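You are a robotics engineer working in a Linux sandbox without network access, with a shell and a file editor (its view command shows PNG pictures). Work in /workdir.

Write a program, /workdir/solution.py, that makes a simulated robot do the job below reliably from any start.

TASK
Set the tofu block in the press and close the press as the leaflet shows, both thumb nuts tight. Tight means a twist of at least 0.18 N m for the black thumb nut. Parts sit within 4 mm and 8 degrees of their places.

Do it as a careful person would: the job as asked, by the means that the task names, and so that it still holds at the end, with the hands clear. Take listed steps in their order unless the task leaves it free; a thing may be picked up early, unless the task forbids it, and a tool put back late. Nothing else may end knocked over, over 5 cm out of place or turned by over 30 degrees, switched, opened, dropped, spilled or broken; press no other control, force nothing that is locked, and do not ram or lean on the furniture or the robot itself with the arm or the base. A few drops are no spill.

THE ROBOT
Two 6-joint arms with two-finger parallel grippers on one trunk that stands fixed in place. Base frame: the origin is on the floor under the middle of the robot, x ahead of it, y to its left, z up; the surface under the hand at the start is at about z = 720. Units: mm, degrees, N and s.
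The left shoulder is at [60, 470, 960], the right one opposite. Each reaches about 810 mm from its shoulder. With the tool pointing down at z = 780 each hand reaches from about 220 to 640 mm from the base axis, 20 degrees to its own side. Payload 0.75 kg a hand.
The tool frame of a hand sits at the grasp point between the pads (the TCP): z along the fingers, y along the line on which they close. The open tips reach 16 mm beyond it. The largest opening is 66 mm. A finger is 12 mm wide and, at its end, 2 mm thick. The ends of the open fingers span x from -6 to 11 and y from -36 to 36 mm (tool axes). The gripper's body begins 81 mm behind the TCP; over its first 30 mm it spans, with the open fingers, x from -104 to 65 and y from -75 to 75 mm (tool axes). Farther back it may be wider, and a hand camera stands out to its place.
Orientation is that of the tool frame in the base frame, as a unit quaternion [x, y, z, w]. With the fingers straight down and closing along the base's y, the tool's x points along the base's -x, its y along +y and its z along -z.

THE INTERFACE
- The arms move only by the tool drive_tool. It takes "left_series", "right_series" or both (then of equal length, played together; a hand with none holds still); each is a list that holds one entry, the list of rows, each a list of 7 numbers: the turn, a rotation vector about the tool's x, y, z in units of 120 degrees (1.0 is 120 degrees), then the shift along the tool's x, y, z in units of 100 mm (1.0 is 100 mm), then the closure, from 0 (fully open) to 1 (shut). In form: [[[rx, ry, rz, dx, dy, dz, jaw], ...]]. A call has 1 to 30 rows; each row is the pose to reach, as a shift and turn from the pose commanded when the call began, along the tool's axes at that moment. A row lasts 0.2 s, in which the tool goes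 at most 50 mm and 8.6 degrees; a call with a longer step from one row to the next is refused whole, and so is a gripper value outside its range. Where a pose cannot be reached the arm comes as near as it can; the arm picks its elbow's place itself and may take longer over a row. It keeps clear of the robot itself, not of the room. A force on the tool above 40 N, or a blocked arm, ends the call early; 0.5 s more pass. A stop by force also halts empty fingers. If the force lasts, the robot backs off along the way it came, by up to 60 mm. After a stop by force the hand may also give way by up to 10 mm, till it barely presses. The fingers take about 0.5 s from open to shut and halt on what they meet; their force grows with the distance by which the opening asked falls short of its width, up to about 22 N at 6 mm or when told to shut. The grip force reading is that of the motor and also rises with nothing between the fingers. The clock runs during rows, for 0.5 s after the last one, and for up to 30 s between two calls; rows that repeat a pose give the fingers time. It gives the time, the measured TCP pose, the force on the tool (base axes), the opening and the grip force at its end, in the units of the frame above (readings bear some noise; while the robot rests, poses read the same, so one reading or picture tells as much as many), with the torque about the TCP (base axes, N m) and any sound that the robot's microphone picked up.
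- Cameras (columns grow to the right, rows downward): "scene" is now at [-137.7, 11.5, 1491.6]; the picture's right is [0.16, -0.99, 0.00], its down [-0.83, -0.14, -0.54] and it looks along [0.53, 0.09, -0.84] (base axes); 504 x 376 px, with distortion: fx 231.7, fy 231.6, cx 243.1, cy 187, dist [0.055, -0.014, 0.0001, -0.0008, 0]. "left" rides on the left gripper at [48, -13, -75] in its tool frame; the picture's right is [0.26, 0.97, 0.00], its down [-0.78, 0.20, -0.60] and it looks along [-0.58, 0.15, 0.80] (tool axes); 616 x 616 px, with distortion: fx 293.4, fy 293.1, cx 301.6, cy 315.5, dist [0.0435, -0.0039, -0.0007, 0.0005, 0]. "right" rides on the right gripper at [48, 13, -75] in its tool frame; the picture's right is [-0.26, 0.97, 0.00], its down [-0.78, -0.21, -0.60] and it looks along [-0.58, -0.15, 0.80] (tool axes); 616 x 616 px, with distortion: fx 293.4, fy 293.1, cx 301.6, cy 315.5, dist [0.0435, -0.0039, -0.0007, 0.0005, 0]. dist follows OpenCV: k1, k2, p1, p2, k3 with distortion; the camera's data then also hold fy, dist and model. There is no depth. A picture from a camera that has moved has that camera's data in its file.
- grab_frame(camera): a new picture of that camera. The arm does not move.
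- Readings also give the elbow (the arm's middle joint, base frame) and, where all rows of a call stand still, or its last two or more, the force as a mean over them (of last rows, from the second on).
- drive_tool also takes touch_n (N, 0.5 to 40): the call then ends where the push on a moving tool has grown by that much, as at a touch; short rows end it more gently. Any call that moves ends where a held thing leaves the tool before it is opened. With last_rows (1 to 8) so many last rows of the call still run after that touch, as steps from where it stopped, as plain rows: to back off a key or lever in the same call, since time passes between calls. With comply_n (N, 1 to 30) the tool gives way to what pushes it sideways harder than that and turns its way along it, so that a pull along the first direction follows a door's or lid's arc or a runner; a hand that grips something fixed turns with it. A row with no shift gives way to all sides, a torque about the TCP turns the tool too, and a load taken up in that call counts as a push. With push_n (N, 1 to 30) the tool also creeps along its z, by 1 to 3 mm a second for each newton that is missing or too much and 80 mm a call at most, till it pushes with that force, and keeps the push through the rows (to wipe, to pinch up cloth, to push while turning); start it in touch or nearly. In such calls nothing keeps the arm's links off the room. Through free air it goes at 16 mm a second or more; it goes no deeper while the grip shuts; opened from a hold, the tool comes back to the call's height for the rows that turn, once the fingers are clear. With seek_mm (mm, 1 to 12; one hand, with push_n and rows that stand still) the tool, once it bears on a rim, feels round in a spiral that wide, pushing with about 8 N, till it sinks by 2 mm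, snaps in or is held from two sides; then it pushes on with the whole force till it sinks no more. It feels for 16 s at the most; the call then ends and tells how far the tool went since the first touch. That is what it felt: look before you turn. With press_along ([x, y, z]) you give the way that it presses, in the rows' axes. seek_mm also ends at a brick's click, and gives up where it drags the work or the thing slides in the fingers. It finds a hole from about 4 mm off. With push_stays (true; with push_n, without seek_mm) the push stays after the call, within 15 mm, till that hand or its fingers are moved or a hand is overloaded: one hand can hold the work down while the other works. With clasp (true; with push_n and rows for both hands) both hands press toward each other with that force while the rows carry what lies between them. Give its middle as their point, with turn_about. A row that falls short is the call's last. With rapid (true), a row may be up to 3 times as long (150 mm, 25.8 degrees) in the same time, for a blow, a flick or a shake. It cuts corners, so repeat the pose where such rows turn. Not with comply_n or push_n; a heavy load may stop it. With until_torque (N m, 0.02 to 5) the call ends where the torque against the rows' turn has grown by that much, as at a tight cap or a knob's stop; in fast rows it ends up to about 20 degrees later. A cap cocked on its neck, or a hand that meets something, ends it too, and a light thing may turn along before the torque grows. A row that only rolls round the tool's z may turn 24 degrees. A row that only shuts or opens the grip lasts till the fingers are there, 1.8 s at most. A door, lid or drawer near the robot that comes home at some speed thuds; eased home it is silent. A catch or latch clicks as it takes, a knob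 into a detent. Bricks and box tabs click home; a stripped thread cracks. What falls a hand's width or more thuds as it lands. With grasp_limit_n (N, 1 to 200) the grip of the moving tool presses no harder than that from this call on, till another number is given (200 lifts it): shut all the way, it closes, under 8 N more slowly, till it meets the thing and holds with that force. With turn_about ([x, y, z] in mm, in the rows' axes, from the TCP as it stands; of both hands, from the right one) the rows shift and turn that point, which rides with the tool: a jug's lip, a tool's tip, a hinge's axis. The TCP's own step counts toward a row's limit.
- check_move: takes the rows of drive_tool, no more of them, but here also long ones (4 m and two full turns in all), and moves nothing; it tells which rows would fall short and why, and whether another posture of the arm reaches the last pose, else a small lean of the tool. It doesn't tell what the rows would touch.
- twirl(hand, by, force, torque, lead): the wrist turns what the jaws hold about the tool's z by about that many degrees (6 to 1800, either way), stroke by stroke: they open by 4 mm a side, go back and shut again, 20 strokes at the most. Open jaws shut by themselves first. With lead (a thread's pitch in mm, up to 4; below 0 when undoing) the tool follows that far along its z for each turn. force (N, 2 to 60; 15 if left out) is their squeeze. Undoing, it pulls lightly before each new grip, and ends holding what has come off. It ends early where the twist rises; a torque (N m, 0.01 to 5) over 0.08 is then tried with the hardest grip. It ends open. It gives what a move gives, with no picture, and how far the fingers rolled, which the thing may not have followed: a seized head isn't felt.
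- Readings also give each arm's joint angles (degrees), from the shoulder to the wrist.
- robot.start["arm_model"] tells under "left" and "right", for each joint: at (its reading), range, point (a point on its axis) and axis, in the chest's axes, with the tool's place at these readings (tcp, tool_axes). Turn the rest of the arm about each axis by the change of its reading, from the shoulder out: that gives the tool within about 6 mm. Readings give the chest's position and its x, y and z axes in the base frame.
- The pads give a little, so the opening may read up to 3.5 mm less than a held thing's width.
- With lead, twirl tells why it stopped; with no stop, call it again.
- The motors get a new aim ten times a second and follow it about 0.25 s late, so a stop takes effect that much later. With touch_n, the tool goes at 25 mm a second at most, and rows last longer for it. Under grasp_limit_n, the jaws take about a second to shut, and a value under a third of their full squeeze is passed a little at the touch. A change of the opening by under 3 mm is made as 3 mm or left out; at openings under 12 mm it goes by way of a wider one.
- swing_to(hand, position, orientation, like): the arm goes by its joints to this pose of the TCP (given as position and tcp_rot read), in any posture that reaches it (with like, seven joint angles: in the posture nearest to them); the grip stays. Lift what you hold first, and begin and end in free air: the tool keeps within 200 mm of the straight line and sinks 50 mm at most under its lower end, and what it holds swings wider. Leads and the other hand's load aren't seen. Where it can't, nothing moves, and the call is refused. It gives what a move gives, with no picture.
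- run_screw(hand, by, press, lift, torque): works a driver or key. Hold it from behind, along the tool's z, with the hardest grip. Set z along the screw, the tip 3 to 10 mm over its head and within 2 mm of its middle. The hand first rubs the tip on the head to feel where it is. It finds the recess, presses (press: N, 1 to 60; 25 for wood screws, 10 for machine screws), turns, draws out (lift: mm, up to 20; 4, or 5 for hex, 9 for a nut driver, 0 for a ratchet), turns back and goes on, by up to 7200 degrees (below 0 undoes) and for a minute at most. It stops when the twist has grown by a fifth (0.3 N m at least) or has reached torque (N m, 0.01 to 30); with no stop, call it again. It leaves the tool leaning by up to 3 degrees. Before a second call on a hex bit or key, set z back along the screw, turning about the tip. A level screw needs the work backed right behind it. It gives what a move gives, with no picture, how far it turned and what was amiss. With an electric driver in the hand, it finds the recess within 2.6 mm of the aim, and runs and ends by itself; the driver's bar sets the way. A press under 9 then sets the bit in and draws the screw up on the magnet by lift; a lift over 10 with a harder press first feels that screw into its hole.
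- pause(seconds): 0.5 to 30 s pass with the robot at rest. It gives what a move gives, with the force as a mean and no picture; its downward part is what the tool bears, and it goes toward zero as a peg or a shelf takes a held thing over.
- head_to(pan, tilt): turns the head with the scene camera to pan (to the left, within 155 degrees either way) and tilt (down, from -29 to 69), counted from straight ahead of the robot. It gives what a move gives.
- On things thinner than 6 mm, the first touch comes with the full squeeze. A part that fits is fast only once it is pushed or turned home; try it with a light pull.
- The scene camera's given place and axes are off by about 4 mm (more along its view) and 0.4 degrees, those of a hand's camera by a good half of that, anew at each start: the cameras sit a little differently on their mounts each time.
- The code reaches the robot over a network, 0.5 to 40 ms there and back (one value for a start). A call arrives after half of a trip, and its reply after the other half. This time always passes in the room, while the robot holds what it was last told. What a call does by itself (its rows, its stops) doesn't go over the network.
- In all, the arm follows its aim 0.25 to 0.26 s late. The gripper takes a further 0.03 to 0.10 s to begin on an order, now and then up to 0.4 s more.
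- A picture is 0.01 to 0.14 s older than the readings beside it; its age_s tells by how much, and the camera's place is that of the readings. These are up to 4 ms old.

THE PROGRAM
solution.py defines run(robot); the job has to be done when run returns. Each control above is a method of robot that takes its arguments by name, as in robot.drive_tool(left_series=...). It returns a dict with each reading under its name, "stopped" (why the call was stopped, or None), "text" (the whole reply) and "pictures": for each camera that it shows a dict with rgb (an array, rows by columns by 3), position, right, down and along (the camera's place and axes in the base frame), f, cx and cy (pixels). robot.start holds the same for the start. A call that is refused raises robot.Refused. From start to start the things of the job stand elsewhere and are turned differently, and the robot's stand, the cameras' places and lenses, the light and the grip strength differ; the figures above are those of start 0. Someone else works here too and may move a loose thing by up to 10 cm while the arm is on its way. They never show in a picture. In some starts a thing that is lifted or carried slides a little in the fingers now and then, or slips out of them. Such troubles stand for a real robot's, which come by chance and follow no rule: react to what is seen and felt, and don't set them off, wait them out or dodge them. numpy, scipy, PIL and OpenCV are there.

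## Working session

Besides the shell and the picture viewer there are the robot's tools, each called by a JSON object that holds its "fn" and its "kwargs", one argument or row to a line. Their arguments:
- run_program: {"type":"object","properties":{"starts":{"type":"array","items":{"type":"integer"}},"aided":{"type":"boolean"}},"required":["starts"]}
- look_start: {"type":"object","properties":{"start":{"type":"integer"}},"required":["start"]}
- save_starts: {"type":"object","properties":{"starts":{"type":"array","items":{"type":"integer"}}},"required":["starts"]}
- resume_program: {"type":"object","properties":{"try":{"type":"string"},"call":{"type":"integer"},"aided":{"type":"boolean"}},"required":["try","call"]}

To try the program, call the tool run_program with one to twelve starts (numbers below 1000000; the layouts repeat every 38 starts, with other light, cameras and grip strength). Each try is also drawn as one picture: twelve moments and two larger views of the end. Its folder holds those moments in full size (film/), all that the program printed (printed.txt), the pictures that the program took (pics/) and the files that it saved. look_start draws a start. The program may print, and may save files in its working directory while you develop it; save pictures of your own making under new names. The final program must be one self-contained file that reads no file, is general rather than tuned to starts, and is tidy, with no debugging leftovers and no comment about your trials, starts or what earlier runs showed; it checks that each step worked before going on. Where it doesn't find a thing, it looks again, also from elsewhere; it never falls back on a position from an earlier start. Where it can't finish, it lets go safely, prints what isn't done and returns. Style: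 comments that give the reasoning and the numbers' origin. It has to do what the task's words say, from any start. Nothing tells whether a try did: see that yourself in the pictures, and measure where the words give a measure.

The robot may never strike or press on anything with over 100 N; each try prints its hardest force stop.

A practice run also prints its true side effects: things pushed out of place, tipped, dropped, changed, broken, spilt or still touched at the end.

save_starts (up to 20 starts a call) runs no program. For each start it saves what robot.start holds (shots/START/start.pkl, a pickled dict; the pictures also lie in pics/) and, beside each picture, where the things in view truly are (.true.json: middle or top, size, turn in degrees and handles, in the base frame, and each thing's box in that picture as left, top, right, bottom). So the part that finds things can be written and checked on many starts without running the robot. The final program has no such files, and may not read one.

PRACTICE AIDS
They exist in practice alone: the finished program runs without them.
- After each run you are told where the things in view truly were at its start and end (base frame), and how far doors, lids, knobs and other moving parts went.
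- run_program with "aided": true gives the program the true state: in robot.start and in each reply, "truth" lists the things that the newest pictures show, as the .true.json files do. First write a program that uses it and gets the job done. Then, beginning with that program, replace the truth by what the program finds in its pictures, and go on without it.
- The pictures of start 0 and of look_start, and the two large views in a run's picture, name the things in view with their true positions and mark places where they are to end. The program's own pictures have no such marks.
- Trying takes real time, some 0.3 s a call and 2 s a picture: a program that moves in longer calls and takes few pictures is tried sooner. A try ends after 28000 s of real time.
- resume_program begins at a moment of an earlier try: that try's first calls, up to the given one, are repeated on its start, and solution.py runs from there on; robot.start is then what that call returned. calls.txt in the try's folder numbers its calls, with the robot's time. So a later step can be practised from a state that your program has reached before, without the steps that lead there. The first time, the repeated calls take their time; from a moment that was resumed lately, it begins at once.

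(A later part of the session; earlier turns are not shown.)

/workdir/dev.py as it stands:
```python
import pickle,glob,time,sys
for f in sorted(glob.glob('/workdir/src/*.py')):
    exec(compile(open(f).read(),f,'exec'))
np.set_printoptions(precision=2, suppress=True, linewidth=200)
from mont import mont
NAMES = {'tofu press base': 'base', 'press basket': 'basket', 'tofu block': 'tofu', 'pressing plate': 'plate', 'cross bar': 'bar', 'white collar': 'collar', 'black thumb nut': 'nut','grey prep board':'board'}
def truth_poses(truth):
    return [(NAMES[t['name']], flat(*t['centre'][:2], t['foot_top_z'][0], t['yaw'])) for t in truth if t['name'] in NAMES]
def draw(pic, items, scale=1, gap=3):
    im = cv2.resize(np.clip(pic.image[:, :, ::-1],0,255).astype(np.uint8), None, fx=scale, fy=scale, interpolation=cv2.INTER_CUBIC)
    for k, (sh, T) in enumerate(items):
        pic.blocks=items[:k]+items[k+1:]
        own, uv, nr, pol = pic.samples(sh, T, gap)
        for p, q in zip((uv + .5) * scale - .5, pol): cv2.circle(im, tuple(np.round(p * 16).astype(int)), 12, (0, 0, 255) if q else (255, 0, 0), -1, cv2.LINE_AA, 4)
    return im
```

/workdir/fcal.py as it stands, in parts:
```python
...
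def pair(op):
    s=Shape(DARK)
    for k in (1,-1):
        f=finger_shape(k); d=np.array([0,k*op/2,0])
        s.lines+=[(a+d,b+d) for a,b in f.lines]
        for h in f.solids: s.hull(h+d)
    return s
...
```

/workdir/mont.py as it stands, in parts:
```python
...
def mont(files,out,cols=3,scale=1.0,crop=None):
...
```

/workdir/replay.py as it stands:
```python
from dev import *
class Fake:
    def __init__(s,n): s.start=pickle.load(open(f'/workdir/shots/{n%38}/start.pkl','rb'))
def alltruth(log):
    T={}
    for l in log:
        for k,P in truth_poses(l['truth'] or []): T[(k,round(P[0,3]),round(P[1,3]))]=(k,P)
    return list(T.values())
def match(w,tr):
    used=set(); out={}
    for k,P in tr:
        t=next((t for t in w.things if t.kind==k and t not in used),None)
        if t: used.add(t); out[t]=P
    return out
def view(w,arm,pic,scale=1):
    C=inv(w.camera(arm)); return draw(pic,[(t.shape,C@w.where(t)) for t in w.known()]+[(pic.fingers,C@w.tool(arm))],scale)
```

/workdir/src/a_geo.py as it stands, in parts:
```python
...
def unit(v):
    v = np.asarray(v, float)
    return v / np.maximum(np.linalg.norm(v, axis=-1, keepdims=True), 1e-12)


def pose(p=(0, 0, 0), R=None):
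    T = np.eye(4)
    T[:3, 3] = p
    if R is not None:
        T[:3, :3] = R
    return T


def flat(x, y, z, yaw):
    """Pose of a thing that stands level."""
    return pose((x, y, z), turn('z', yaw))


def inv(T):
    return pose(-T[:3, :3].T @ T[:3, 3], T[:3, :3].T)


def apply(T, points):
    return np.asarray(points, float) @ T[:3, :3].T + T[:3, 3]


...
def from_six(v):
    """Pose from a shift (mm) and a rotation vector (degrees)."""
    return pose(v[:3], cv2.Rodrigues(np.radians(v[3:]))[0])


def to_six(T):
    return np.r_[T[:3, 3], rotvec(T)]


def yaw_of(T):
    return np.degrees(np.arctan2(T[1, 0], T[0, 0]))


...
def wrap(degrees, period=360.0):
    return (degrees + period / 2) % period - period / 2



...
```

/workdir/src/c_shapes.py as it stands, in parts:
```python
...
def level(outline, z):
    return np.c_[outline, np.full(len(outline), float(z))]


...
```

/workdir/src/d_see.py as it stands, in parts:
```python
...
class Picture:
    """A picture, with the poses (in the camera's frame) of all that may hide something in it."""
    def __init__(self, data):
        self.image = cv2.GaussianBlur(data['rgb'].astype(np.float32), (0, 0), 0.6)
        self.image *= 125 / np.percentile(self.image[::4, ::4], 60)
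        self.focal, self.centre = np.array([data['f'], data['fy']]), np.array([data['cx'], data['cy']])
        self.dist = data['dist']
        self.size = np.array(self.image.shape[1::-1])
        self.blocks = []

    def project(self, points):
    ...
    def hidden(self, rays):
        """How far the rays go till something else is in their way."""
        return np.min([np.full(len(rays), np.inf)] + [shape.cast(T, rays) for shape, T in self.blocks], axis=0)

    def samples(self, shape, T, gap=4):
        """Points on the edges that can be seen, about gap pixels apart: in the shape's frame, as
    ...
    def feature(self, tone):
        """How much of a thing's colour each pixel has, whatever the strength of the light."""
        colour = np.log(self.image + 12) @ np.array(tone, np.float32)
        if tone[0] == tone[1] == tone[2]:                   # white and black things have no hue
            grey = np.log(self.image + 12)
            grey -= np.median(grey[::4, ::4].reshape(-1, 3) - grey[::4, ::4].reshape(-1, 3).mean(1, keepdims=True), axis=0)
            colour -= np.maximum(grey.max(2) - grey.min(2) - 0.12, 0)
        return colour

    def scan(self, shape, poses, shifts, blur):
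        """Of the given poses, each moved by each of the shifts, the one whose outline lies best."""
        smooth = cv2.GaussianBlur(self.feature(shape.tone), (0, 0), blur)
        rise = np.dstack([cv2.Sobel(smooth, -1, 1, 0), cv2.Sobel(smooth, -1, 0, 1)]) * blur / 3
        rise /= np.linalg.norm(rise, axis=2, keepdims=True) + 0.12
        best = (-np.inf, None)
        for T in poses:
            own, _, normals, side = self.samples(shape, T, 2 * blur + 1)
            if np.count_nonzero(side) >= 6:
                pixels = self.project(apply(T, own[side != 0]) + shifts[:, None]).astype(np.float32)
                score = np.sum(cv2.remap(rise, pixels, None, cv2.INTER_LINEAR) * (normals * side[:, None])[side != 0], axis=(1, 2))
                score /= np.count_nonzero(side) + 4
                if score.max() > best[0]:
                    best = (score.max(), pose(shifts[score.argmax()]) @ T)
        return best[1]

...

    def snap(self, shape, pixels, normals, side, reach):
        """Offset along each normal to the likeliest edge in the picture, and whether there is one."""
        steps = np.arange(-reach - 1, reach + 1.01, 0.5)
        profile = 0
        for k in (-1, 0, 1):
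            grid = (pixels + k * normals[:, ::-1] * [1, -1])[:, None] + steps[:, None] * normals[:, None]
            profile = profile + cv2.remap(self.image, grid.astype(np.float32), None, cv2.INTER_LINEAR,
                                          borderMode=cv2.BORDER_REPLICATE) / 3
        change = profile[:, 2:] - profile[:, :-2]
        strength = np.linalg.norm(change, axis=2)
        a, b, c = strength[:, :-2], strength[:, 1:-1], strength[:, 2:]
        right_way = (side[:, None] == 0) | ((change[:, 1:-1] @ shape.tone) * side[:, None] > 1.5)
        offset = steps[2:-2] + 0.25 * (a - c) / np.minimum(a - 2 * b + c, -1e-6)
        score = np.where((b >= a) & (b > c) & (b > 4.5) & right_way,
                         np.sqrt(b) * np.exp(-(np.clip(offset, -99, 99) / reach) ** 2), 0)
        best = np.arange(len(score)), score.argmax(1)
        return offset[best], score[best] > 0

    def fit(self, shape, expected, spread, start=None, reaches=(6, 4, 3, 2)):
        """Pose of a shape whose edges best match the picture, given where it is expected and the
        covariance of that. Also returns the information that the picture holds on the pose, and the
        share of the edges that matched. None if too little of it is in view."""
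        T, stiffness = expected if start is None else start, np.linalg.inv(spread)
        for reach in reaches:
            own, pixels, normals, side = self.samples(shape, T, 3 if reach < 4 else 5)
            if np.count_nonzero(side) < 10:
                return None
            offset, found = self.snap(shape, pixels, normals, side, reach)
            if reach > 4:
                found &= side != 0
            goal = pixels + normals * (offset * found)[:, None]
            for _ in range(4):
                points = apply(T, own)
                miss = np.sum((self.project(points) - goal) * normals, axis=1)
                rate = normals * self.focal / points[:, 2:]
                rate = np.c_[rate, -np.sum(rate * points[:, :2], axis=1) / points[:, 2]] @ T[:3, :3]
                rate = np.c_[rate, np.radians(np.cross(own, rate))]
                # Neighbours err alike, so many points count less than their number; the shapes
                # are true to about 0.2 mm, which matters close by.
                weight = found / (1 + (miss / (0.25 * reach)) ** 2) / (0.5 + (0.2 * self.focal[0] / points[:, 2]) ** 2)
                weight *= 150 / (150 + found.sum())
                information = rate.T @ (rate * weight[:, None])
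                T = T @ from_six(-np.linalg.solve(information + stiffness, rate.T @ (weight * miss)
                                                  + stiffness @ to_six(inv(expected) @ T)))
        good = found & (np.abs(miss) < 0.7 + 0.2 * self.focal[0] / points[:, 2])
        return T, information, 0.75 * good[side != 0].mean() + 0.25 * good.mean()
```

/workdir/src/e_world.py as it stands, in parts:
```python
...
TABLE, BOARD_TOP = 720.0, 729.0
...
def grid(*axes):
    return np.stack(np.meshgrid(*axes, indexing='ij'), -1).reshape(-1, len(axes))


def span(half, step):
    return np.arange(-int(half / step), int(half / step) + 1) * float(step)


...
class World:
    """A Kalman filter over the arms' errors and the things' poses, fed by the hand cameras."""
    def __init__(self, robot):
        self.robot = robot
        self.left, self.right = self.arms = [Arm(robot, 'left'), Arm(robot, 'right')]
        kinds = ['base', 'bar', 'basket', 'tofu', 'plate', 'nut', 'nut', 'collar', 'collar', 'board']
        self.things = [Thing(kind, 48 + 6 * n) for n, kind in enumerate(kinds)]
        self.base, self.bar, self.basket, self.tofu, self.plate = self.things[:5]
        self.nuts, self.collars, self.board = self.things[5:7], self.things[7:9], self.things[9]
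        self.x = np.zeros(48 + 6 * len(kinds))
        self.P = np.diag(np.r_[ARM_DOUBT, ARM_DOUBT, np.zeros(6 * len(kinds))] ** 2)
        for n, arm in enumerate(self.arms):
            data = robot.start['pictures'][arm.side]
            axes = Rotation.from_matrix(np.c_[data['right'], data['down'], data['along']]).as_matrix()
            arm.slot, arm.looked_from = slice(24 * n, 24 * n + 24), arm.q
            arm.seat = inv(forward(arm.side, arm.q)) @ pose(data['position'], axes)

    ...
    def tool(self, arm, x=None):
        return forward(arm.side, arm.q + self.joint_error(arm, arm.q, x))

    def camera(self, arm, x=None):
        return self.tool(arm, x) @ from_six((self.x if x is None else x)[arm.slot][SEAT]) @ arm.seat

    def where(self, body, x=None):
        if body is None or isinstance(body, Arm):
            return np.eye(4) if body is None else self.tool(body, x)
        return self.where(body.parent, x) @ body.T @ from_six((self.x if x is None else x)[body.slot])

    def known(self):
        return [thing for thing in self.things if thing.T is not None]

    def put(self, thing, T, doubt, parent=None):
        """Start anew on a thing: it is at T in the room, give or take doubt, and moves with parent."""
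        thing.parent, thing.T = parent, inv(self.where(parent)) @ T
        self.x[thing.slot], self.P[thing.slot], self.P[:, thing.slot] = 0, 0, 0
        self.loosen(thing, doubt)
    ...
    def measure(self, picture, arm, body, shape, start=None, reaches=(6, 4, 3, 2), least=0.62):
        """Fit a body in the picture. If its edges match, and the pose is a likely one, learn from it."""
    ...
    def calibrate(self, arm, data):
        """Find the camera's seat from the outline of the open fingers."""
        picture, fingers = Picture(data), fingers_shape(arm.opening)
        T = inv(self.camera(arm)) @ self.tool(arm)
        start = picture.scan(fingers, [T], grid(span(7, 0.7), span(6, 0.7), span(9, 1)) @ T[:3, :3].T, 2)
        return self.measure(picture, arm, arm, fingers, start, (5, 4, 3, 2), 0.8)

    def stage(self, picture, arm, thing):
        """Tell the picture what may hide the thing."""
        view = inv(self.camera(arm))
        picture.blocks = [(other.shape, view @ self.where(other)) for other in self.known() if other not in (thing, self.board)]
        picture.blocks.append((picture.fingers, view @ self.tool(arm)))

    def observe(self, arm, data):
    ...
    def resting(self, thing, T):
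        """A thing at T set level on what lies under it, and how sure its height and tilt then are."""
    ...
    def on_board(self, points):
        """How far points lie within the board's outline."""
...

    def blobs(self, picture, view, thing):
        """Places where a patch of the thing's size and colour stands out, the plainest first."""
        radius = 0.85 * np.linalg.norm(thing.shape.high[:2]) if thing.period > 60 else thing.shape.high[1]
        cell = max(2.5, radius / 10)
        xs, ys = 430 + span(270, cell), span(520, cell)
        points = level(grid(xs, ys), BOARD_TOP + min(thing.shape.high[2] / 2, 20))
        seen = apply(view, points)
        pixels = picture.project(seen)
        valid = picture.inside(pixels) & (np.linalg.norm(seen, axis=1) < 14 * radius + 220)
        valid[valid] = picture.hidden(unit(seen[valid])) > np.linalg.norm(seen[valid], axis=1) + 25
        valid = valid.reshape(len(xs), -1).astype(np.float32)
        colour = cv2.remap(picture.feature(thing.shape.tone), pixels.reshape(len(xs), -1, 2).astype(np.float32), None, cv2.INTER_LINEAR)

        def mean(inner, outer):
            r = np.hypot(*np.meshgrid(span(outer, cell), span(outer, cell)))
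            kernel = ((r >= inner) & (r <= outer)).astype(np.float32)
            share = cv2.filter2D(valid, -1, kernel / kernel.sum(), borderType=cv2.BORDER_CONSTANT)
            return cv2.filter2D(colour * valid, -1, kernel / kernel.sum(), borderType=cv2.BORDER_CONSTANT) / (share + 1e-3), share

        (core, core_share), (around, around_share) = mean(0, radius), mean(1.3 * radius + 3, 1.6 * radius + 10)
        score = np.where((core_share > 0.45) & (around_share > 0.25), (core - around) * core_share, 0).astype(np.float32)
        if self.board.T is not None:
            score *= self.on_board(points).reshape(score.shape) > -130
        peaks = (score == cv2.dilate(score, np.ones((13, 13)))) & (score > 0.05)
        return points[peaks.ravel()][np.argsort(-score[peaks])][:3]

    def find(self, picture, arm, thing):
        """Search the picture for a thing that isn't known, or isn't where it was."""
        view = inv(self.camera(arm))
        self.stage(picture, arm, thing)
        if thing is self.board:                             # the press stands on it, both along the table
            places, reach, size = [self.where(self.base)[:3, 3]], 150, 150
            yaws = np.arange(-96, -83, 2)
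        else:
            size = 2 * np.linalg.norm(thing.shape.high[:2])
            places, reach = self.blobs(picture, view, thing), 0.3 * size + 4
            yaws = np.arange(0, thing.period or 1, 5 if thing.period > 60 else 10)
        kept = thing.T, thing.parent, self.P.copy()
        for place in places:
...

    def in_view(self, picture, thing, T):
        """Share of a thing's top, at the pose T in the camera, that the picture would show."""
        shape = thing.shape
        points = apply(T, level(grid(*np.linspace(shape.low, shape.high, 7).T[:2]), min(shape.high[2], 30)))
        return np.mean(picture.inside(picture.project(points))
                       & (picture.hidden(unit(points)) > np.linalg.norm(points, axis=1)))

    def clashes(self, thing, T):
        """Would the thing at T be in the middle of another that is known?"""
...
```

View /workdir/v/a.png

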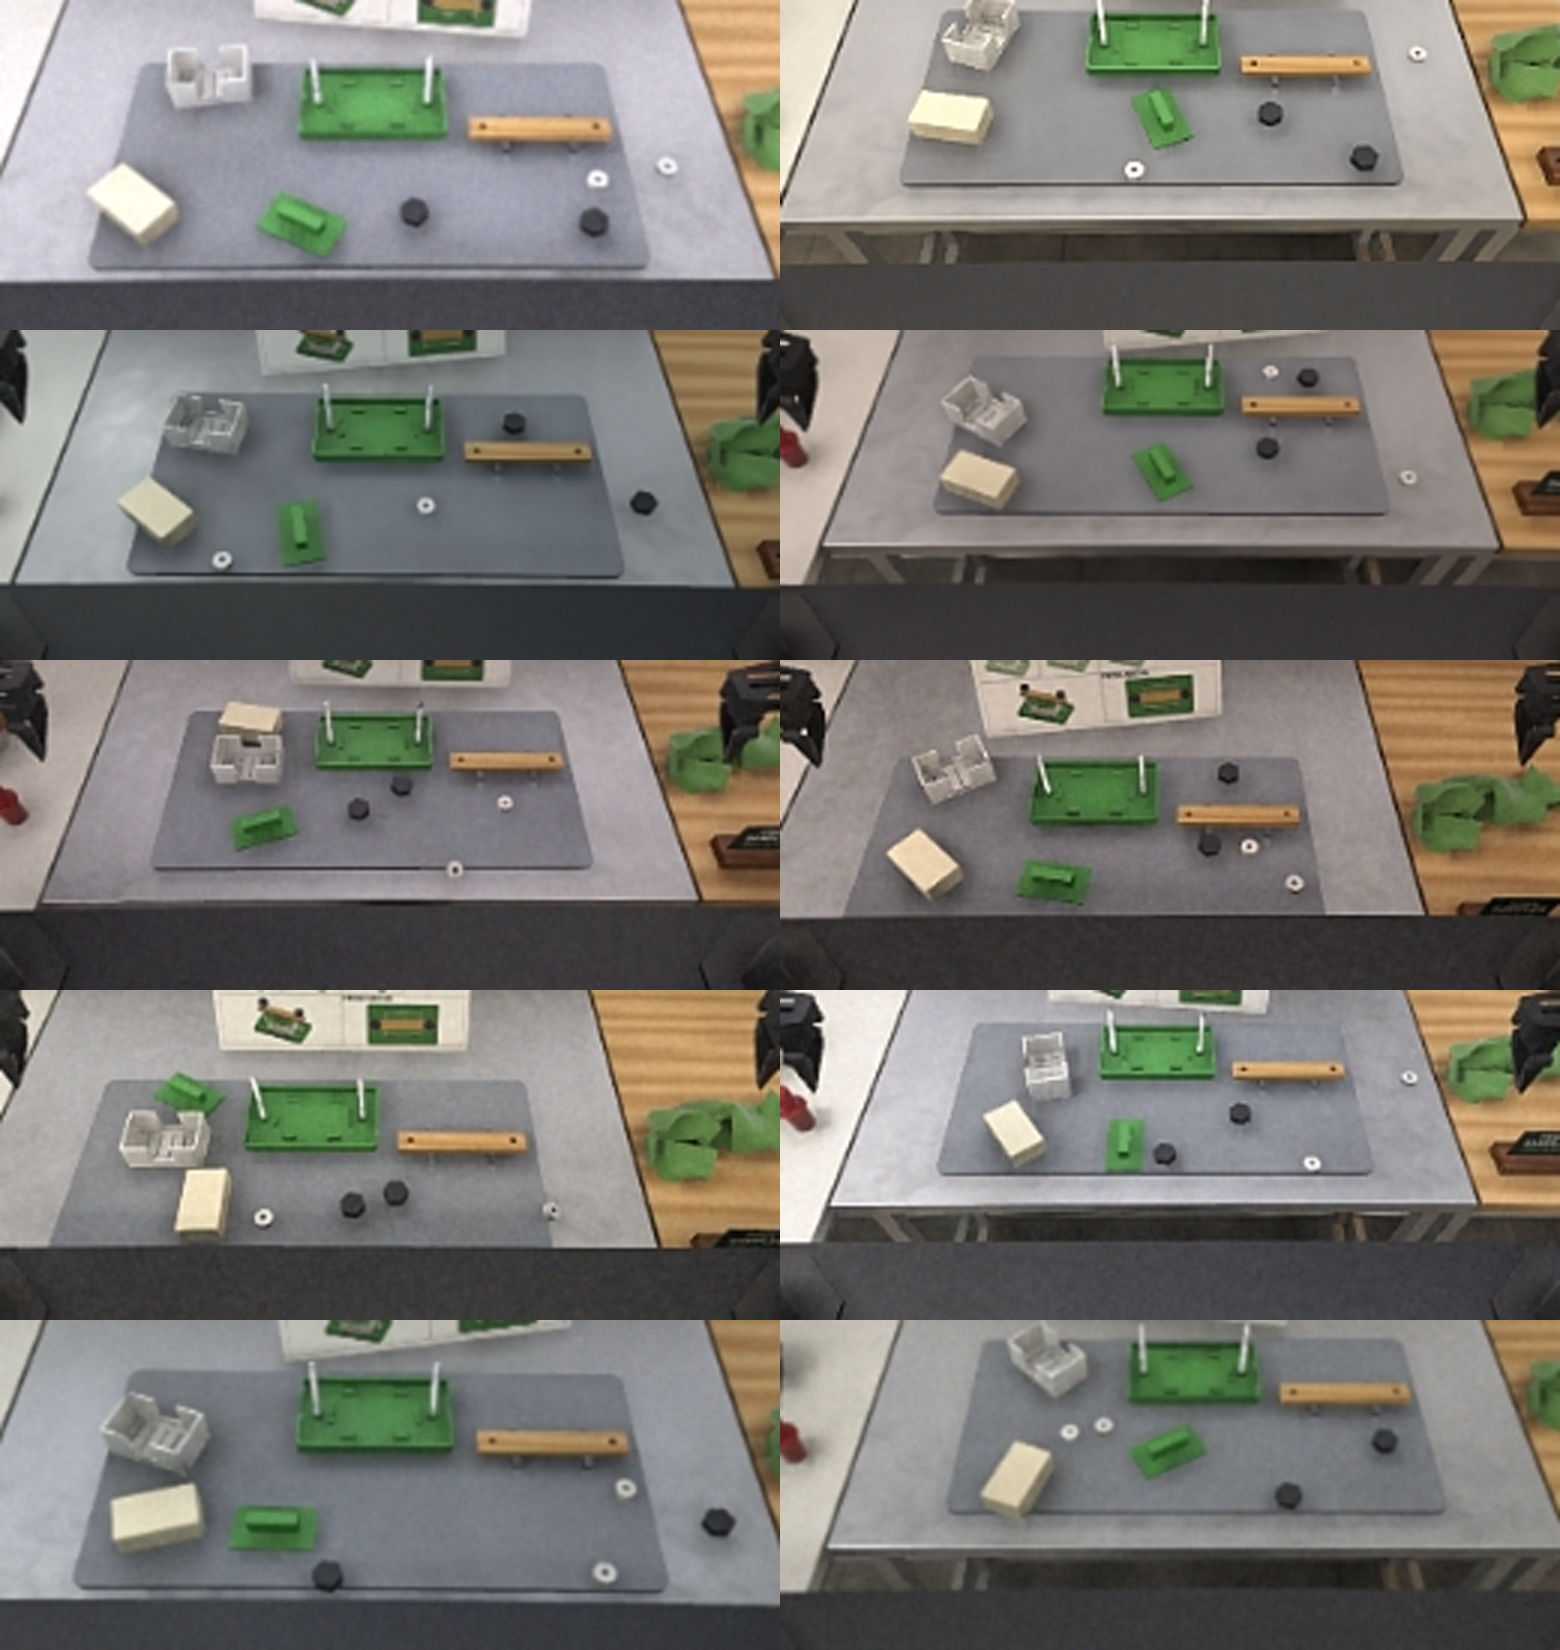

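```bash
cd /workdir; python3 - <<'E'
import re
s=open('src/d_see.py').read()
a=s.index("    def scan(self"); b=s.index("    def snap(self")
s=s[:a]+'''    def rates(self, T, own, normals):
        """How far edge points go along their normals in the picture as the shape shifts and turns."""
        points = apply(T, own)
        rate = normals * self.focal / points[:, 2:]
        rate = np.c_[rate, -np.sum(rate * points[:, :2], axis=1) / points[:, 2]] @ T[:3, :3]
        return np.c_[rate, np.radians(np.cross(own, rate))]

    def scan(self, shape, poses, moves, blur, costs=0):
        """Of the given poses, each changed by each of the small moves, the one whose outline lies
        best on a rise of the thing's colour. Returns a score (1 at most) and that pose."""
        smooth = cv2.GaussianBlur(self.feature(shape.tone), (0, 0), blur)
        rise = np.dstack([cv2.Sobel(smooth, -1, 1, 0), cv2.Sobel(smooth, -1, 0, 1)]) * blur / 3
        rise /= np.linalg.norm(rise, axis=2, keepdims=True) + 0.12
        best = (0, None)
        for T in poses:
            own, _, normals, side = self.samples(shape, T, 2 * blur)
            own, normals = own[side != 0], (normals * side[:, None])[side != 0]
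            if len(own) >= 5:
                points = apply(T, own + moves[:, None, :3] + np.cross(np.radians(moves[:, None, 3:]), own))
                found = cv2.remap(rise, self.project(points).astype(np.float32), None, cv2.INTER_LINEAR)
                score = np.sum(found * normals, axis=(1, 2)) / (len(own) + 3) - costs
                if score.max() > best[0]:
                    best = (score.max(), T @ from_six(moves[score.argmax()]))
        return best

    def near(self, shape, T, spread):
        """Scan for a shape about the pose T, as far as the covariance of that pose allows: along
        the four ways in which its doubt shows most in the picture, from coarse to fine."""
        own, _, normals, side = self.samples(shape, T, 5)
        if np.count_nonzero(side) < 6:
            return None
        root = np.linalg.cholesky(spread)
        _, pixels, ways = np.linalg.svd(self.rates(T, own, normals)[side != 0] @ root, full_matrices=False)
        pixels, ways = pixels[:4] / np.sqrt(np.count_nonzero(side)), ways[:4] @ root.T
        halves, centre = 3 * pixels + 1, np.zeros(4)
        while True:
            step = max(1.0, halves[0] / 12, halves.prod() ** 0.25 / 4)
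            sigmas = centre + grid(*[span(half, step) for half in halves]) / pixels
            _, best = self.scan(shape, [T], sigmas @ ways, 1.3 * step, 0.01 * np.sum(sigmas ** 2, axis=1))
            if best is None or step < 1.6:
                return best
            centre = np.linalg.lstsq(ways.T, to_six(inv(T) @ best), rcond=None)[0]
            halves = np.minimum(halves, 2 * step)

'''+s[b:]
s=s.replace('''                rate = normals * self.focal / points[:, 2:]
                rate = np.c_[rate, -np.sum(rate * points[:, :2], axis=1) / points[:, 2]] @ T[:3, :3]
                rate = np.c_[rate, np.radians(np.cross(own, rate))]
''','''                rate = self.rates(T, own, normals)
''')
s=s.replace('''        colour = np.log(self.image + 12) @ np.array(tone, np.float32)
        if tone[0] == tone[1] == tone[2]:                   # white and black things have no hue
            grey = np.log(self.image + 12)
            grey -= np.median(grey[::4, ::4].reshape(-1, 3) - grey[::4, ::4].reshape(-1, 3).mean(1, keepdims=True), axis=0)
            colour -= np.maximum(grey.max(2) - grey.min(2) - 0.12, 0)
        return colour
''','''        colour = self.log @ np.array(tone, np.float32)
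        return colour - self.hue if tone[0] == tone[1] == tone[2] else colour      # white and black have no hue
''')
s=s.replace('''        self.focal, self.centre =''','''        self.log = np.log(self.image + 12)
        some = self.log[::4, ::4].reshape(-1, 3)
        balanced = self.log - np.median(some - some.mean(1, keepdims=True), axis=0)
        self.hue = np.maximum(balanced.max(2) - balanced.min(2) - 0.12, 0)
        self.focal, self.centre =''')
open('src/d_see.py','w').write(s)

s=open('src/e_world.py').read()
s=s.replace('''        start = picture.scan(fingers, [T], grid(span(7, 0.7), span(6, 0.7), span(9, 1)) @ T[:3, :3].T, 2)
''','''        _, start = picture.scan(fingers, [T], grid(span(7, 0.7), span(6, 0.7), span(9, 1), [0], [0], [0]), 2)
''')
a=s.index("    def find(self"); b=s.index("    def in_view(self")
s=s[:a]+'''    def candidates(self, picture, view, thing):
        """Poses at which the picture seems to show a thing, with their scores, the best first."""
        if thing is self.board:                             # the press stands on it, both along the table
            places, reach, size = [self.where(self.base)[:3, 3]], 150, 150
            yaws = np.arange(-96, -83, 1)
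        else:
            size = 2 * np.linalg.norm(thing.shape.high[:2])
            places, reach = self.blobs(picture, view, thing), 0.3 * size + 4
            yaws = np.arange(0, thing.period or 1, 5 if thing.period > 60 else 10)
        found = []
        for place in places:
            pixel = np.linalg.norm(apply(view, place)) / picture.focal[0]
            blur = max(0.8, 0.02 * size / pixel)
            shifts = span(reach, 1.2 * blur * pixel)
            poses = [view @ self.resting(thing, flat(*place, yaw))[0] for yaw in yaws]
            score, T = picture.scan(thing.shape, poses, grid(shifts, shifts, [0], [0], [0], [0]), blur)
            if T is not None and not self.clashes(thing, inv(view) @ T):
                found.append((score, inv(view) @ T))
        return sorted(found, key=lambda pair: -pair[0])

    def overview(self, data):
        """Find what is missing in a picture of the head camera. That is too coarse for a fit, and
        its errors of place and axes shift all that it finds alike."""
        picture = Picture(data)
        view = inv(pose(data['position'], np.c_[data['right'], data['down'], data['along']]))
        common = np.zeros((len(self.x), 2))
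        for thing in self.things:
            if thing.T is None and (thing is self.base or self.base.T is not None):
                picture.blocks = self.blocks(view, thing)
                for score, T in self.candidates(picture, view, thing)[:1]:
                    thing.score = score
                    if score > 0.25:
                        T, doubt = self.resting(thing, T)
                        self.put(thing, T, np.minimum(doubt, [4, 4, 99, 99, 99, 1 if thing is self.board else 8]))
                        common[thing.slot.start:thing.slot.start + 3] = T[:2, :3].T * [8, 6]
        self.P += common @ common.T

    def find(self, picture, arm, thing):
        """Search a hand camera's picture for a thing that isn't known, or isn't where it was."""
        view = inv(self.camera(arm))
        self.stage(picture, arm, thing)
        kept = thing.T, thing.parent, self.P.copy()
        for score, T in self.candidates(picture, view, thing):
            if score > 0.2 and self.in_view(picture, thing, view @ T) > 0.6:
                self.put(thing, *self.resting(thing, T))
                thing.seen = self.measure(picture, arm, thing, thing.shape, least=0.7)
                if thing.seen:
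                    return True
                thing.T, thing.parent, self.P = kept[0], kept[1], kept[2].copy()
        return False

'''+s[b:]
s=s.replace('''        view = inv(self.camera(arm))
        picture.blocks = [(other.shape, view @ self.where(other)) for other in self.known() if other not in (thing, self.board)]
        picture.blocks.append((picture.fingers, view @ self.tool(arm)))
''','''        view = inv(self.camera(arm))
        picture.blocks = self.blocks(view, thing) + [(picture.fingers, view @ self.tool(arm))]
''')
s=s.replace('''    def stage(self''','''    def blocks(self, view, thing):
        return [(other.shape, view @ self.where(other)) for other in self.known() if other not in (thing, self.board)]

    def stage(self''')
s=s.replace('''        kinds = ['base', 'bar', 'basket', 'tofu', 'plate', 'nut', 'nut', 'collar', 'collar', 'board']
''','''        kinds = ['base', 'board', 'bar', 'plate', 'tofu', 'basket', 'nut', 'nut', 'collar', 'collar']
''')
s=s.replace('''        self.base, self.bar, self.basket, self.tofu, self.plate = self.things[:5]
        self.nuts, self.collars, self.board = self.things[5:7], self.things[7:9], self.things[9]
''','''        self.base, self.board, self.bar, self.plate, self.tofu, self.basket = self.things[:6]
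        self.nuts, self.collars = self.things[6:8], self.things[8:]
''')
s=s.replace('''            score *= self.on_board(points).reshape(score.shape) > -130
''','''            own = apply(inv(self.where(self.board)), points).reshape(*score.shape, 3)
            score *= (np.abs(own[..., 0]) < 460) & (np.abs(own[..., 1]) < 190)
''')
s=s.replace("xs, ys = 430 + span(270, cell), span(520, cell)","xs, ys = 430 + span(270, cell), span(300 if thing is self.base else 560, cell)")
s=s.replace("(np.linalg.norm(seen, axis=1) < 14 * radius + 220)","(np.linalg.norm(seen, axis=1) < 1200)")
open('src/e_world.py','w').write(s)
E
cat > t11.py <<'E'
from replay import *
def errs(w,tr):
    s=''
    for t in w.things:
        if t.T is None: s+=f' {t.kind}:MISSING'; continue
        T=w.where(t); P=min((P for k,P in tr if k==t.kind),key=lambda P:np.linalg.norm(P[:3,3]-T[:3,3]))
        s+=' %s(%.0f %.0f %.0f %.0f)'%(t.kind[:4],*(T[:3,3]-P[:3,3]),wrap(yaw_of(T)-yaw_of(P),t.period or 1e-3))
    return s
def go(n):
    out=[]
    log=pickle.load(open(f'runs/011_start{n}/log.pkl','rb'))[0]
    w=World(Fake(n)); tr=alltruth(log); t0=time.time()
    w.overview(log[0]['pic'])
    return f'{n} {time.time()-t0:.0f}s '+' '.join('%.2f'%getattr(t,'score',0) for t in w.things)+'\n   '+errs(w,tr)
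if __name__=='__main__':
    from multiprocessing import Pool
    for r in Pool(2).map(go,(0,3,6,9,11,13,15,30,33,36)): print(r)
E
export OMP_NUM_THREADS=1 OPENBLAS_NUM_THREADS=1; python3 t11.py
```

```text
0 5s 0.65 0.43 0.61 0.61 0.52 0.34 0.68 0.67 0.53 0.57
    base(-12 4 0 0) boar(-9 8 0 0) bar(-11 6 -1 0) plat(-10 4 0 2) tofu(-10 6 0 -1) bask(-275 172 -4 -7) nut(-9 8 0 -8) nut(-11 7 0 -11) coll(-133 765 -9 -0) coll(-6 6 0 -0)
3 4s 0.67 0.46 0.60 0.62 0.54 0.29 0.71 0.70 0.58 0.25
    base(8 4 0 0) boar(2 4 0 0) bar(6 6 -1 0) plat(7 6 0 -1) tofu(9 7 0 -1) bask(-274 -655 -4 -62) nut(8 6 0 -5) nut(7 6 0 1) coll(9 6 0 -0) collar:MISSING
6 4s 0.64 0.39 0.59 0.58 0.49 0.35 0.74 0.68 0.60 0.60
    base(3 -0 0 -0) boar(6 -0 0 -0) bar(6 3 -1 -0) plat(8 -0 0 -2) tofu(10 0 0 -2) bask(-213 126 -4 9) nut(3 5 0 5) nut(0 3 0 3) coll(11 4 0 -0) coll(9 3 0 -0)
9 3s 0.64 0.45 0.60 0.62 0.57 0.30 0.68 0.68 0.55 0.22
    base(10 -6 0 0) boar(-0 -6 0 0) bar(6 -5 -1 0) plat(4 -4 0 -3) tofu(8 -6 0 -3) bask(-198 -696 -4 42) nut(5 -5 0 -20) nut(2 -6 0 26) coll(11 -7 0 -0) collar:MISSING
11 3s 0.62 0.53 0.57 0.60 0.44 0.33 0.67 0.58 0.54 0.27
    base(8 9 0 0) boar(0 9 0 0) bar(8 11 -1 0) plat(7 13 0 2) tofu(9 13 0 6) bask(-207 -604 -4 10) nut(5 9 0 -3) nut(6 12 0 9) coll(14 10 0 -0) coll(140 -241 -9 -0)
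13 4s 0.66 0.32 0.60 0.61 0.63 0.35 0.70 0.62 0.62 0.57
    base(-3 3 0 0) boar(-8 3 0 0) bar(-6 3 -1 0) plat(-4 3 0 -1) tofu(-5 3 0 -3) bask(-225 160 -4 -34) nut(-6 3 0 4) nut(-5 1 0 2) coll(0 2 0 -0) coll(-0 -0 0 -0)
15 4s 0.66 0.30 0.60 0.59 0.57 0.34 0.69 0.68 0.59 0.39
    base(4 3 0 -0) boar(2 -1 0 -0) bar(-1 -0 -1 -0) plat(5 3 0 4) tofu(1 4 0 -2) bask(-126 183 -4 -0) nut(-1 2 0 -0) nut(-1 2 0 -21) coll(5 4 0 0) coll(-44 -124 3 0)
30 3s 0.64 0.49 0.60 0.60 0.58 0.34 0.68 0.66 0.56 0.41
    base(0 5 0 0) boar(-3 5 0 0) bar(3 8 -1 0) plat(2 4 0 2) tofu(4 6 0 -0) bask(-194 -77 -4 -1) nut(2 4 0 -9) nut(1 4 0 -8) coll(5 2 0 -0) coll(195 414 0 -0)
33 6s 0.67 0.45 0.61 0.60 0.59 0.39 0.70 0.66 0.61 0.60
    base(-1 -0 0 0) boar(-5 5 0 -1) bar(-6 3 -1 0) plat(-1 2 0 1) tofu(3 2 0 0) bask(-182 -670 -4 24) nut(-10 7 0 -8) nut(-1 1 -4 -11) coll(-1 3 0 -0) coll(-2 5 0 -0)
36 4s 0.64 0.47 0.60 0.60 0.56 0.29 0.68 0.68 0.58 0.56
    base(-5 1 0 -0) boar(-11 -4 0 -0) bar(-5 -0 -1 -0) plat(-3 -1 0 1) tofu(-2 -2 0 1) bask(-285 -622 -4 45) nut(-4 -0 0 10) nut(-5 -0 0 15) coll(-1 -1 0 0) coll(-1 -2 0 0)
```

```bash
cd /workdir; python3 - <<'E'
s=open('src/e_world.py').read()
a=s.index("    def blobs(self"); b=s.index("    def candidates(self")
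s=s[:a]+'''    def blobs(self, picture, view, thing):
        """Places where a patch of the thing's size and colour stands out, the plainest first."""
        core, radius = thing.shape.high[1], np.linalg.norm(thing.shape.high[:2]) if thing.period > 60 else thing.shape.high[1]
        cell = max(2.5, radius / 10)
        xs, ys = 430 + span(270, cell), span(300 if thing is self.base else 560, cell)
        points = level(grid(xs, ys), BOARD_TOP + min(thing.shape.high[2] / 2, 20))
        seen = apply(view, points)
        pixels = picture.project(seen)
        valid = picture.inside(pixels)
        valid[valid] = picture.hidden(unit(seen[valid])) > np.linalg.norm(seen[valid], axis=1) + 25
        colour = cv2.remap(picture.feature(thing.shape.tone), pixels.reshape(len(xs), -1, 2).astype(np.float32), None,
                           cv2.INTER_LINEAR).ravel()
        wanted = valid
        if self.board.T is not None:                        # level out the step between board and table
            eye = inv(view)[:3, 3]
            inside = self.on_board(eye + (points - eye) * (BOARD_TOP - eye[2]) / (points[0, 2] - eye[2]))
            for part in (valid & (inside > 0), valid & (inside <= 0) & (inside > -40)):
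                if part.any():
                    colour[(inside > 0) == (inside[part][0] > 0)] -= np.median(colour[part])
            wanted = np.all(np.abs(apply(inv(self.where(self.board)), points)[:, :2]) < [460, 190], axis=1)
        colour, valid = colour.reshape(len(xs), -1), valid.reshape(len(xs), -1).astype(np.float32)
        x, y = np.meshgrid(span(1.3 * radius + 14, cell), span(1.3 * radius + 14, cell))
        r = np.hypot(x, y)

        def mean(where):
            kernel = where.astype(np.float32) / where.sum()
            share = cv2.filter2D(valid, -1, kernel, borderType=cv2.BORDER_CONSTANT)
            return cv2.filter2D(colour * valid, -1, kernel, borderType=cv2.BORDER_CONSTANT) / (share + 1e-3), share

        # The patch must stand out from each side; an edge in the picture does so from one only.
        middle, share = mean(r <= core)
        sides = [mean((r > 1.15 * radius + 3) & (r < 1.3 * radius + 14) & half) for half in (x > 0, x < 0, y > 0, y < 0)]
        around = np.max([np.where(part > 0.2, value, -9) for value, part in sides], axis=0)
        score = ((middle - around) * share * (share > 0.45) * (around > -9) * wanted.reshape(share.shape)).astype(np.float32)
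        peaks = (score == cv2.dilate(score, np.ones((13, 13)))) & (score > 0.03)
        return points[peaks.ravel()][np.argsort(-score[peaks])][:6]

'''+s[b:]
open('src/e_world.py','w').write(s)
E
export OMP_NUM_THREADS=1 OPENBLAS_NUM_THREADS=1; python3 t11.py
```

```text
0 8s 0.65 0.43 0.60 0.61 0.53 0.33 0.68 0.68 0.57 0.57
    base(-11 4 0 0) boar(-12 8 0 0) bar(-12 9 -1 0) plat(-7 6 0 2) tofu(-7 6 0 -1) bask(-273 -620 -4 -12) nut(-12 8 0 -8) nut(-12 4 0 -11) coll(-6 6 0 -0) coll(-157 -68 0 -0)
3 6s 0.68 0.47 0.60 0.62 0.54 0.39 0.71 0.70 0.58 0.34
    base(10 9 0 0) boar(4 5 0 0) bar(8 5 -1 0) plat(11 7 0 -1) tofu(10 6 0 -1) bask(-25 -386 0 13) nut(8 6 0 -5) nut(7 6 0 1) coll(12 6 0 -0) coll(327 -97 -4 -0)
6 7s 0.64 0.44 0.60 0.58 0.49 0.37 0.73 0.69 0.60 0.60
    base(6 3 0 -0) boar(4 3 0 -0) bar(3 4 -1 -0) plat(7 -0 0 -2) tofu(11 1 0 -2) bask(-217 -662 -4 14) nut(1 5 0 5) nut(-2 3 0 3) coll(11 4 0 -0) coll(9 3 0 -0)
9 5s 0.64 0.45 0.60 0.62 0.58 0.45 0.68 0.68 0.55 0.43
    base(5 -3 0 0) boar(0 -3 0 0) bar(7 -4 -1 0) plat(4 -5 0 -3) tofu(9 -4 0 -3) bask(10 -0 0 -3) nut(5 -5 0 -20) nut(-0 -6 0 26) coll(11 -7 0 -0) coll(-62 433 0 -0)
11 5s 0.61 0.54 0.57 0.60 0.44 0.55 0.67 0.58 0.55 0.38
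    base(9 9 0 0) boar(1 12 0 1) bar(5 10 -1 0) plat(8 10 0 2) tofu(8 13 0 6) bask(12 16 0 -5) nut(3 9 0 -3) nut(4 10 0 9) coll(12 10 0 -0) coll(9 10 8 -0)
13 5s 0.66 0.32 0.60 0.61 0.64 0.46 0.69 0.61 0.63 0.57
    base(-7 1 0 0) boar(-7 1 0 0) bar(-5 1 -1 0) plat(-3 3 0 -1) tofu(-3 2 0 -3) bask(-2 4 0 1) nut(-9 3 0 -6) nut(-2 1 0 2) coll(-2 2 0 -0) coll(-0 -0 0 -0)
15 6s 0.66 0.30 0.60 0.59 0.57 0.58 0.69 0.68 0.60 0.37
    base(4 1 0 -0) boar(2 1 0 -0) bar(0 0 -1 -0) plat(3 2 0 4) tofu(6 5 0 -2) bask(5 7 0 -0) nut(-3 2 0 -0) nut(-1 -1 0 -21) coll(3 4 0 0) coll(-42 -125 3 0)
30 5s 0.63 0.47 0.59 0.60 0.58 0.49 0.68 0.66 0.56 0.38
    base(4 8 0 0) boar(0 3 0 0) bar(2 7 -1 0) plat(0 5 0 2) tofu(6 6 0 -0) bask(6 7 0 -1) nut(2 4 0 -9) nut(1 4 0 -8) coll(5 2 0 -0) coll(11 2 0 -0)
33 8s 0.66 0.45 0.61 0.59 0.60 0.40 0.70 0.68 0.61 0.61
    base(-5 3 0 0) boar(-5 4 0 -1) bar(-7 5 -1 0) plat(-0 1 0 1) tofu(2 1 0 0) bask(-182 -665 -4 19) nut(-10 7 0 -8) nut(-0 3 -4 -11) coll(-2 2 0 -0) coll(-1 3 0 -0)
36 6s 0.63 0.49 0.59 0.60 0.56 0.36 0.68 0.68 0.58 0.56
    base(-7 1 0 -0) boar(-8 -4 0 -0) bar(-6 3 -1 -0) plat(-4 -3 0 1) tofu(-1 -2 0 1) bask(0 0 0 0) nut(-7 -0 0 0) nut(-5 -0 0 15) coll(-1 -1 0 0) coll(-1 -2 0 0)
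```

```bash
cd /workdir; cat > t12.py <<'E'
from replay import *
ims=[]
for n in (0,3,6,33):
    log=pickle.load(open(f'runs/011_start{n}/log.pkl','rb'))[0]
    w=World(Fake(n)); tr=alltruth(log); data=log[0]['pic']
    w.overview(data)
    pic=Picture(data); view=inv(pose(data['position'], np.c_[data['right'], data['down'], data['along']]))
    for t in [w.basket]+w.collars: t.T=None
    for t in (w.basket,w.collars[0]):
        pic.blocks=w.blocks(view,t)
        print(n,t.kind,[P[:2,3] for k,P in tr if k==t.kind]); print('  blobs',[tuple(p[:2].round().astype(int).tolist()) for p in w.blobs(pic,view,t)])
        print('  cand',[(round(float(s),2),*T[:2,3].round().astype(int).tolist()) for s,T in w.candidates(pic,view,t)])
    f=pic.feature(LIGHT); cx,cy=int(data['cx']),int(data['cy'])
    ims.append(cv2.cvtColor(cv2.resize(np.clip((f-4.3)*200,0,255).astype(np.uint8)[cy-70:cy+60,cx-130:cx+130],None,fx=3,fy=3,interpolation=cv2.INTER_CUBIC),cv2.COLOR_GRAY2BGR))
mont(ims,'v/a.png',2,1)
E
python3 t12.py
```

```text
0 basket [array([526., 248.])]
  blobs [(243, -406), (311, -106), (511, 231), (424, -362), (324, 31), (243, 412)]
  cand [(0.35, 250, 420), (0.33, 253, -372), (0.31, 521, 257), (0.3, 292, 25), (0.22, 408, -372), (0.2, 292, -79)]
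0 collar [array([ 387., -370.]), array([ 361., -273.])]
  blobs [(355, -268), (502, 295), (232, -430), (378, -362), (540, 320), (522, 238)]
  cand [(0.57, 355, -267), (0.4, 382, -367), (0.35, 229, -438), (0.31, 511, 308), (0.3, 527, 237), (0.23, 527, 316)]
3 basket [array([602., 281.])]
  blobs [(324, -400), (586, 281), (592, -137), (418, -212), (411, -81), (505, -356)]
  cand [(0.39, 577, -105), (0.36, 617, 292), (0.3, 334, -374), (0.29, 445, -58), (0.27, 458, -213), (0.26, 522, -371)]
3 collar [array([358.,  44.]), array([ 575., -385.])]
  blobs [(370, 50), (662, 260), (600, 295), (582, -378), (595, 332), (632, 345)]
  cand [(0.58, 370, 50), (0.32, 600, 337), (0.29, 592, -382), (0.29, 667, 260), (0.23, 605, 290), (0.21, 623, 345)]
6 basket [array([484., 286.])]
  blobs [(261, -406), (411, -368), (474, 262), (486, 412), (261, 406), (324, 12)]
  cand [(0.37, 267, -375), (0.37, 270, 414), (0.27, 285, 41), (0.25, 448, -373), (0.24, 514, 269), (0.23, 506, 415)]
6 collar [array([257., 229.]), array([346., -50.])]
  blobs [(268, 232), (355, -48), (245, -435), (545, 255), (252, 360), (250, 478)]
  cand [(0.6, 268, 233), (0.6, 355, -47), (0.37, 244, 360), (0.36, 250, 482), (0.33, 245, -439), (0.31, 540, 245)]
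33 basket [array([443., 295.])]
  blobs [(243, -406), (442, 268), (418, -362), (305, -137), (261, 406), (311, 0)]
  cand [(0.4, 261, -370), (0.34, 449, 298), (0.34, 262, 417), (0.24, 383, -374), (0.21, 269, 28), (0.14, 275, -143)]
33 collar [array([ 375., -290.]), array([ 259., -246.])]
  blobs [(372, -288), (258, -242), (232, -432), (515, 328), (438, 295), (245, 480)]
  cand [(0.61, 373, -288), (0.61, 258, -243), (0.37, 241, 488), (0.36, 511, 327), (0.35, 233, -440), (0.34, 430, 295)]
```

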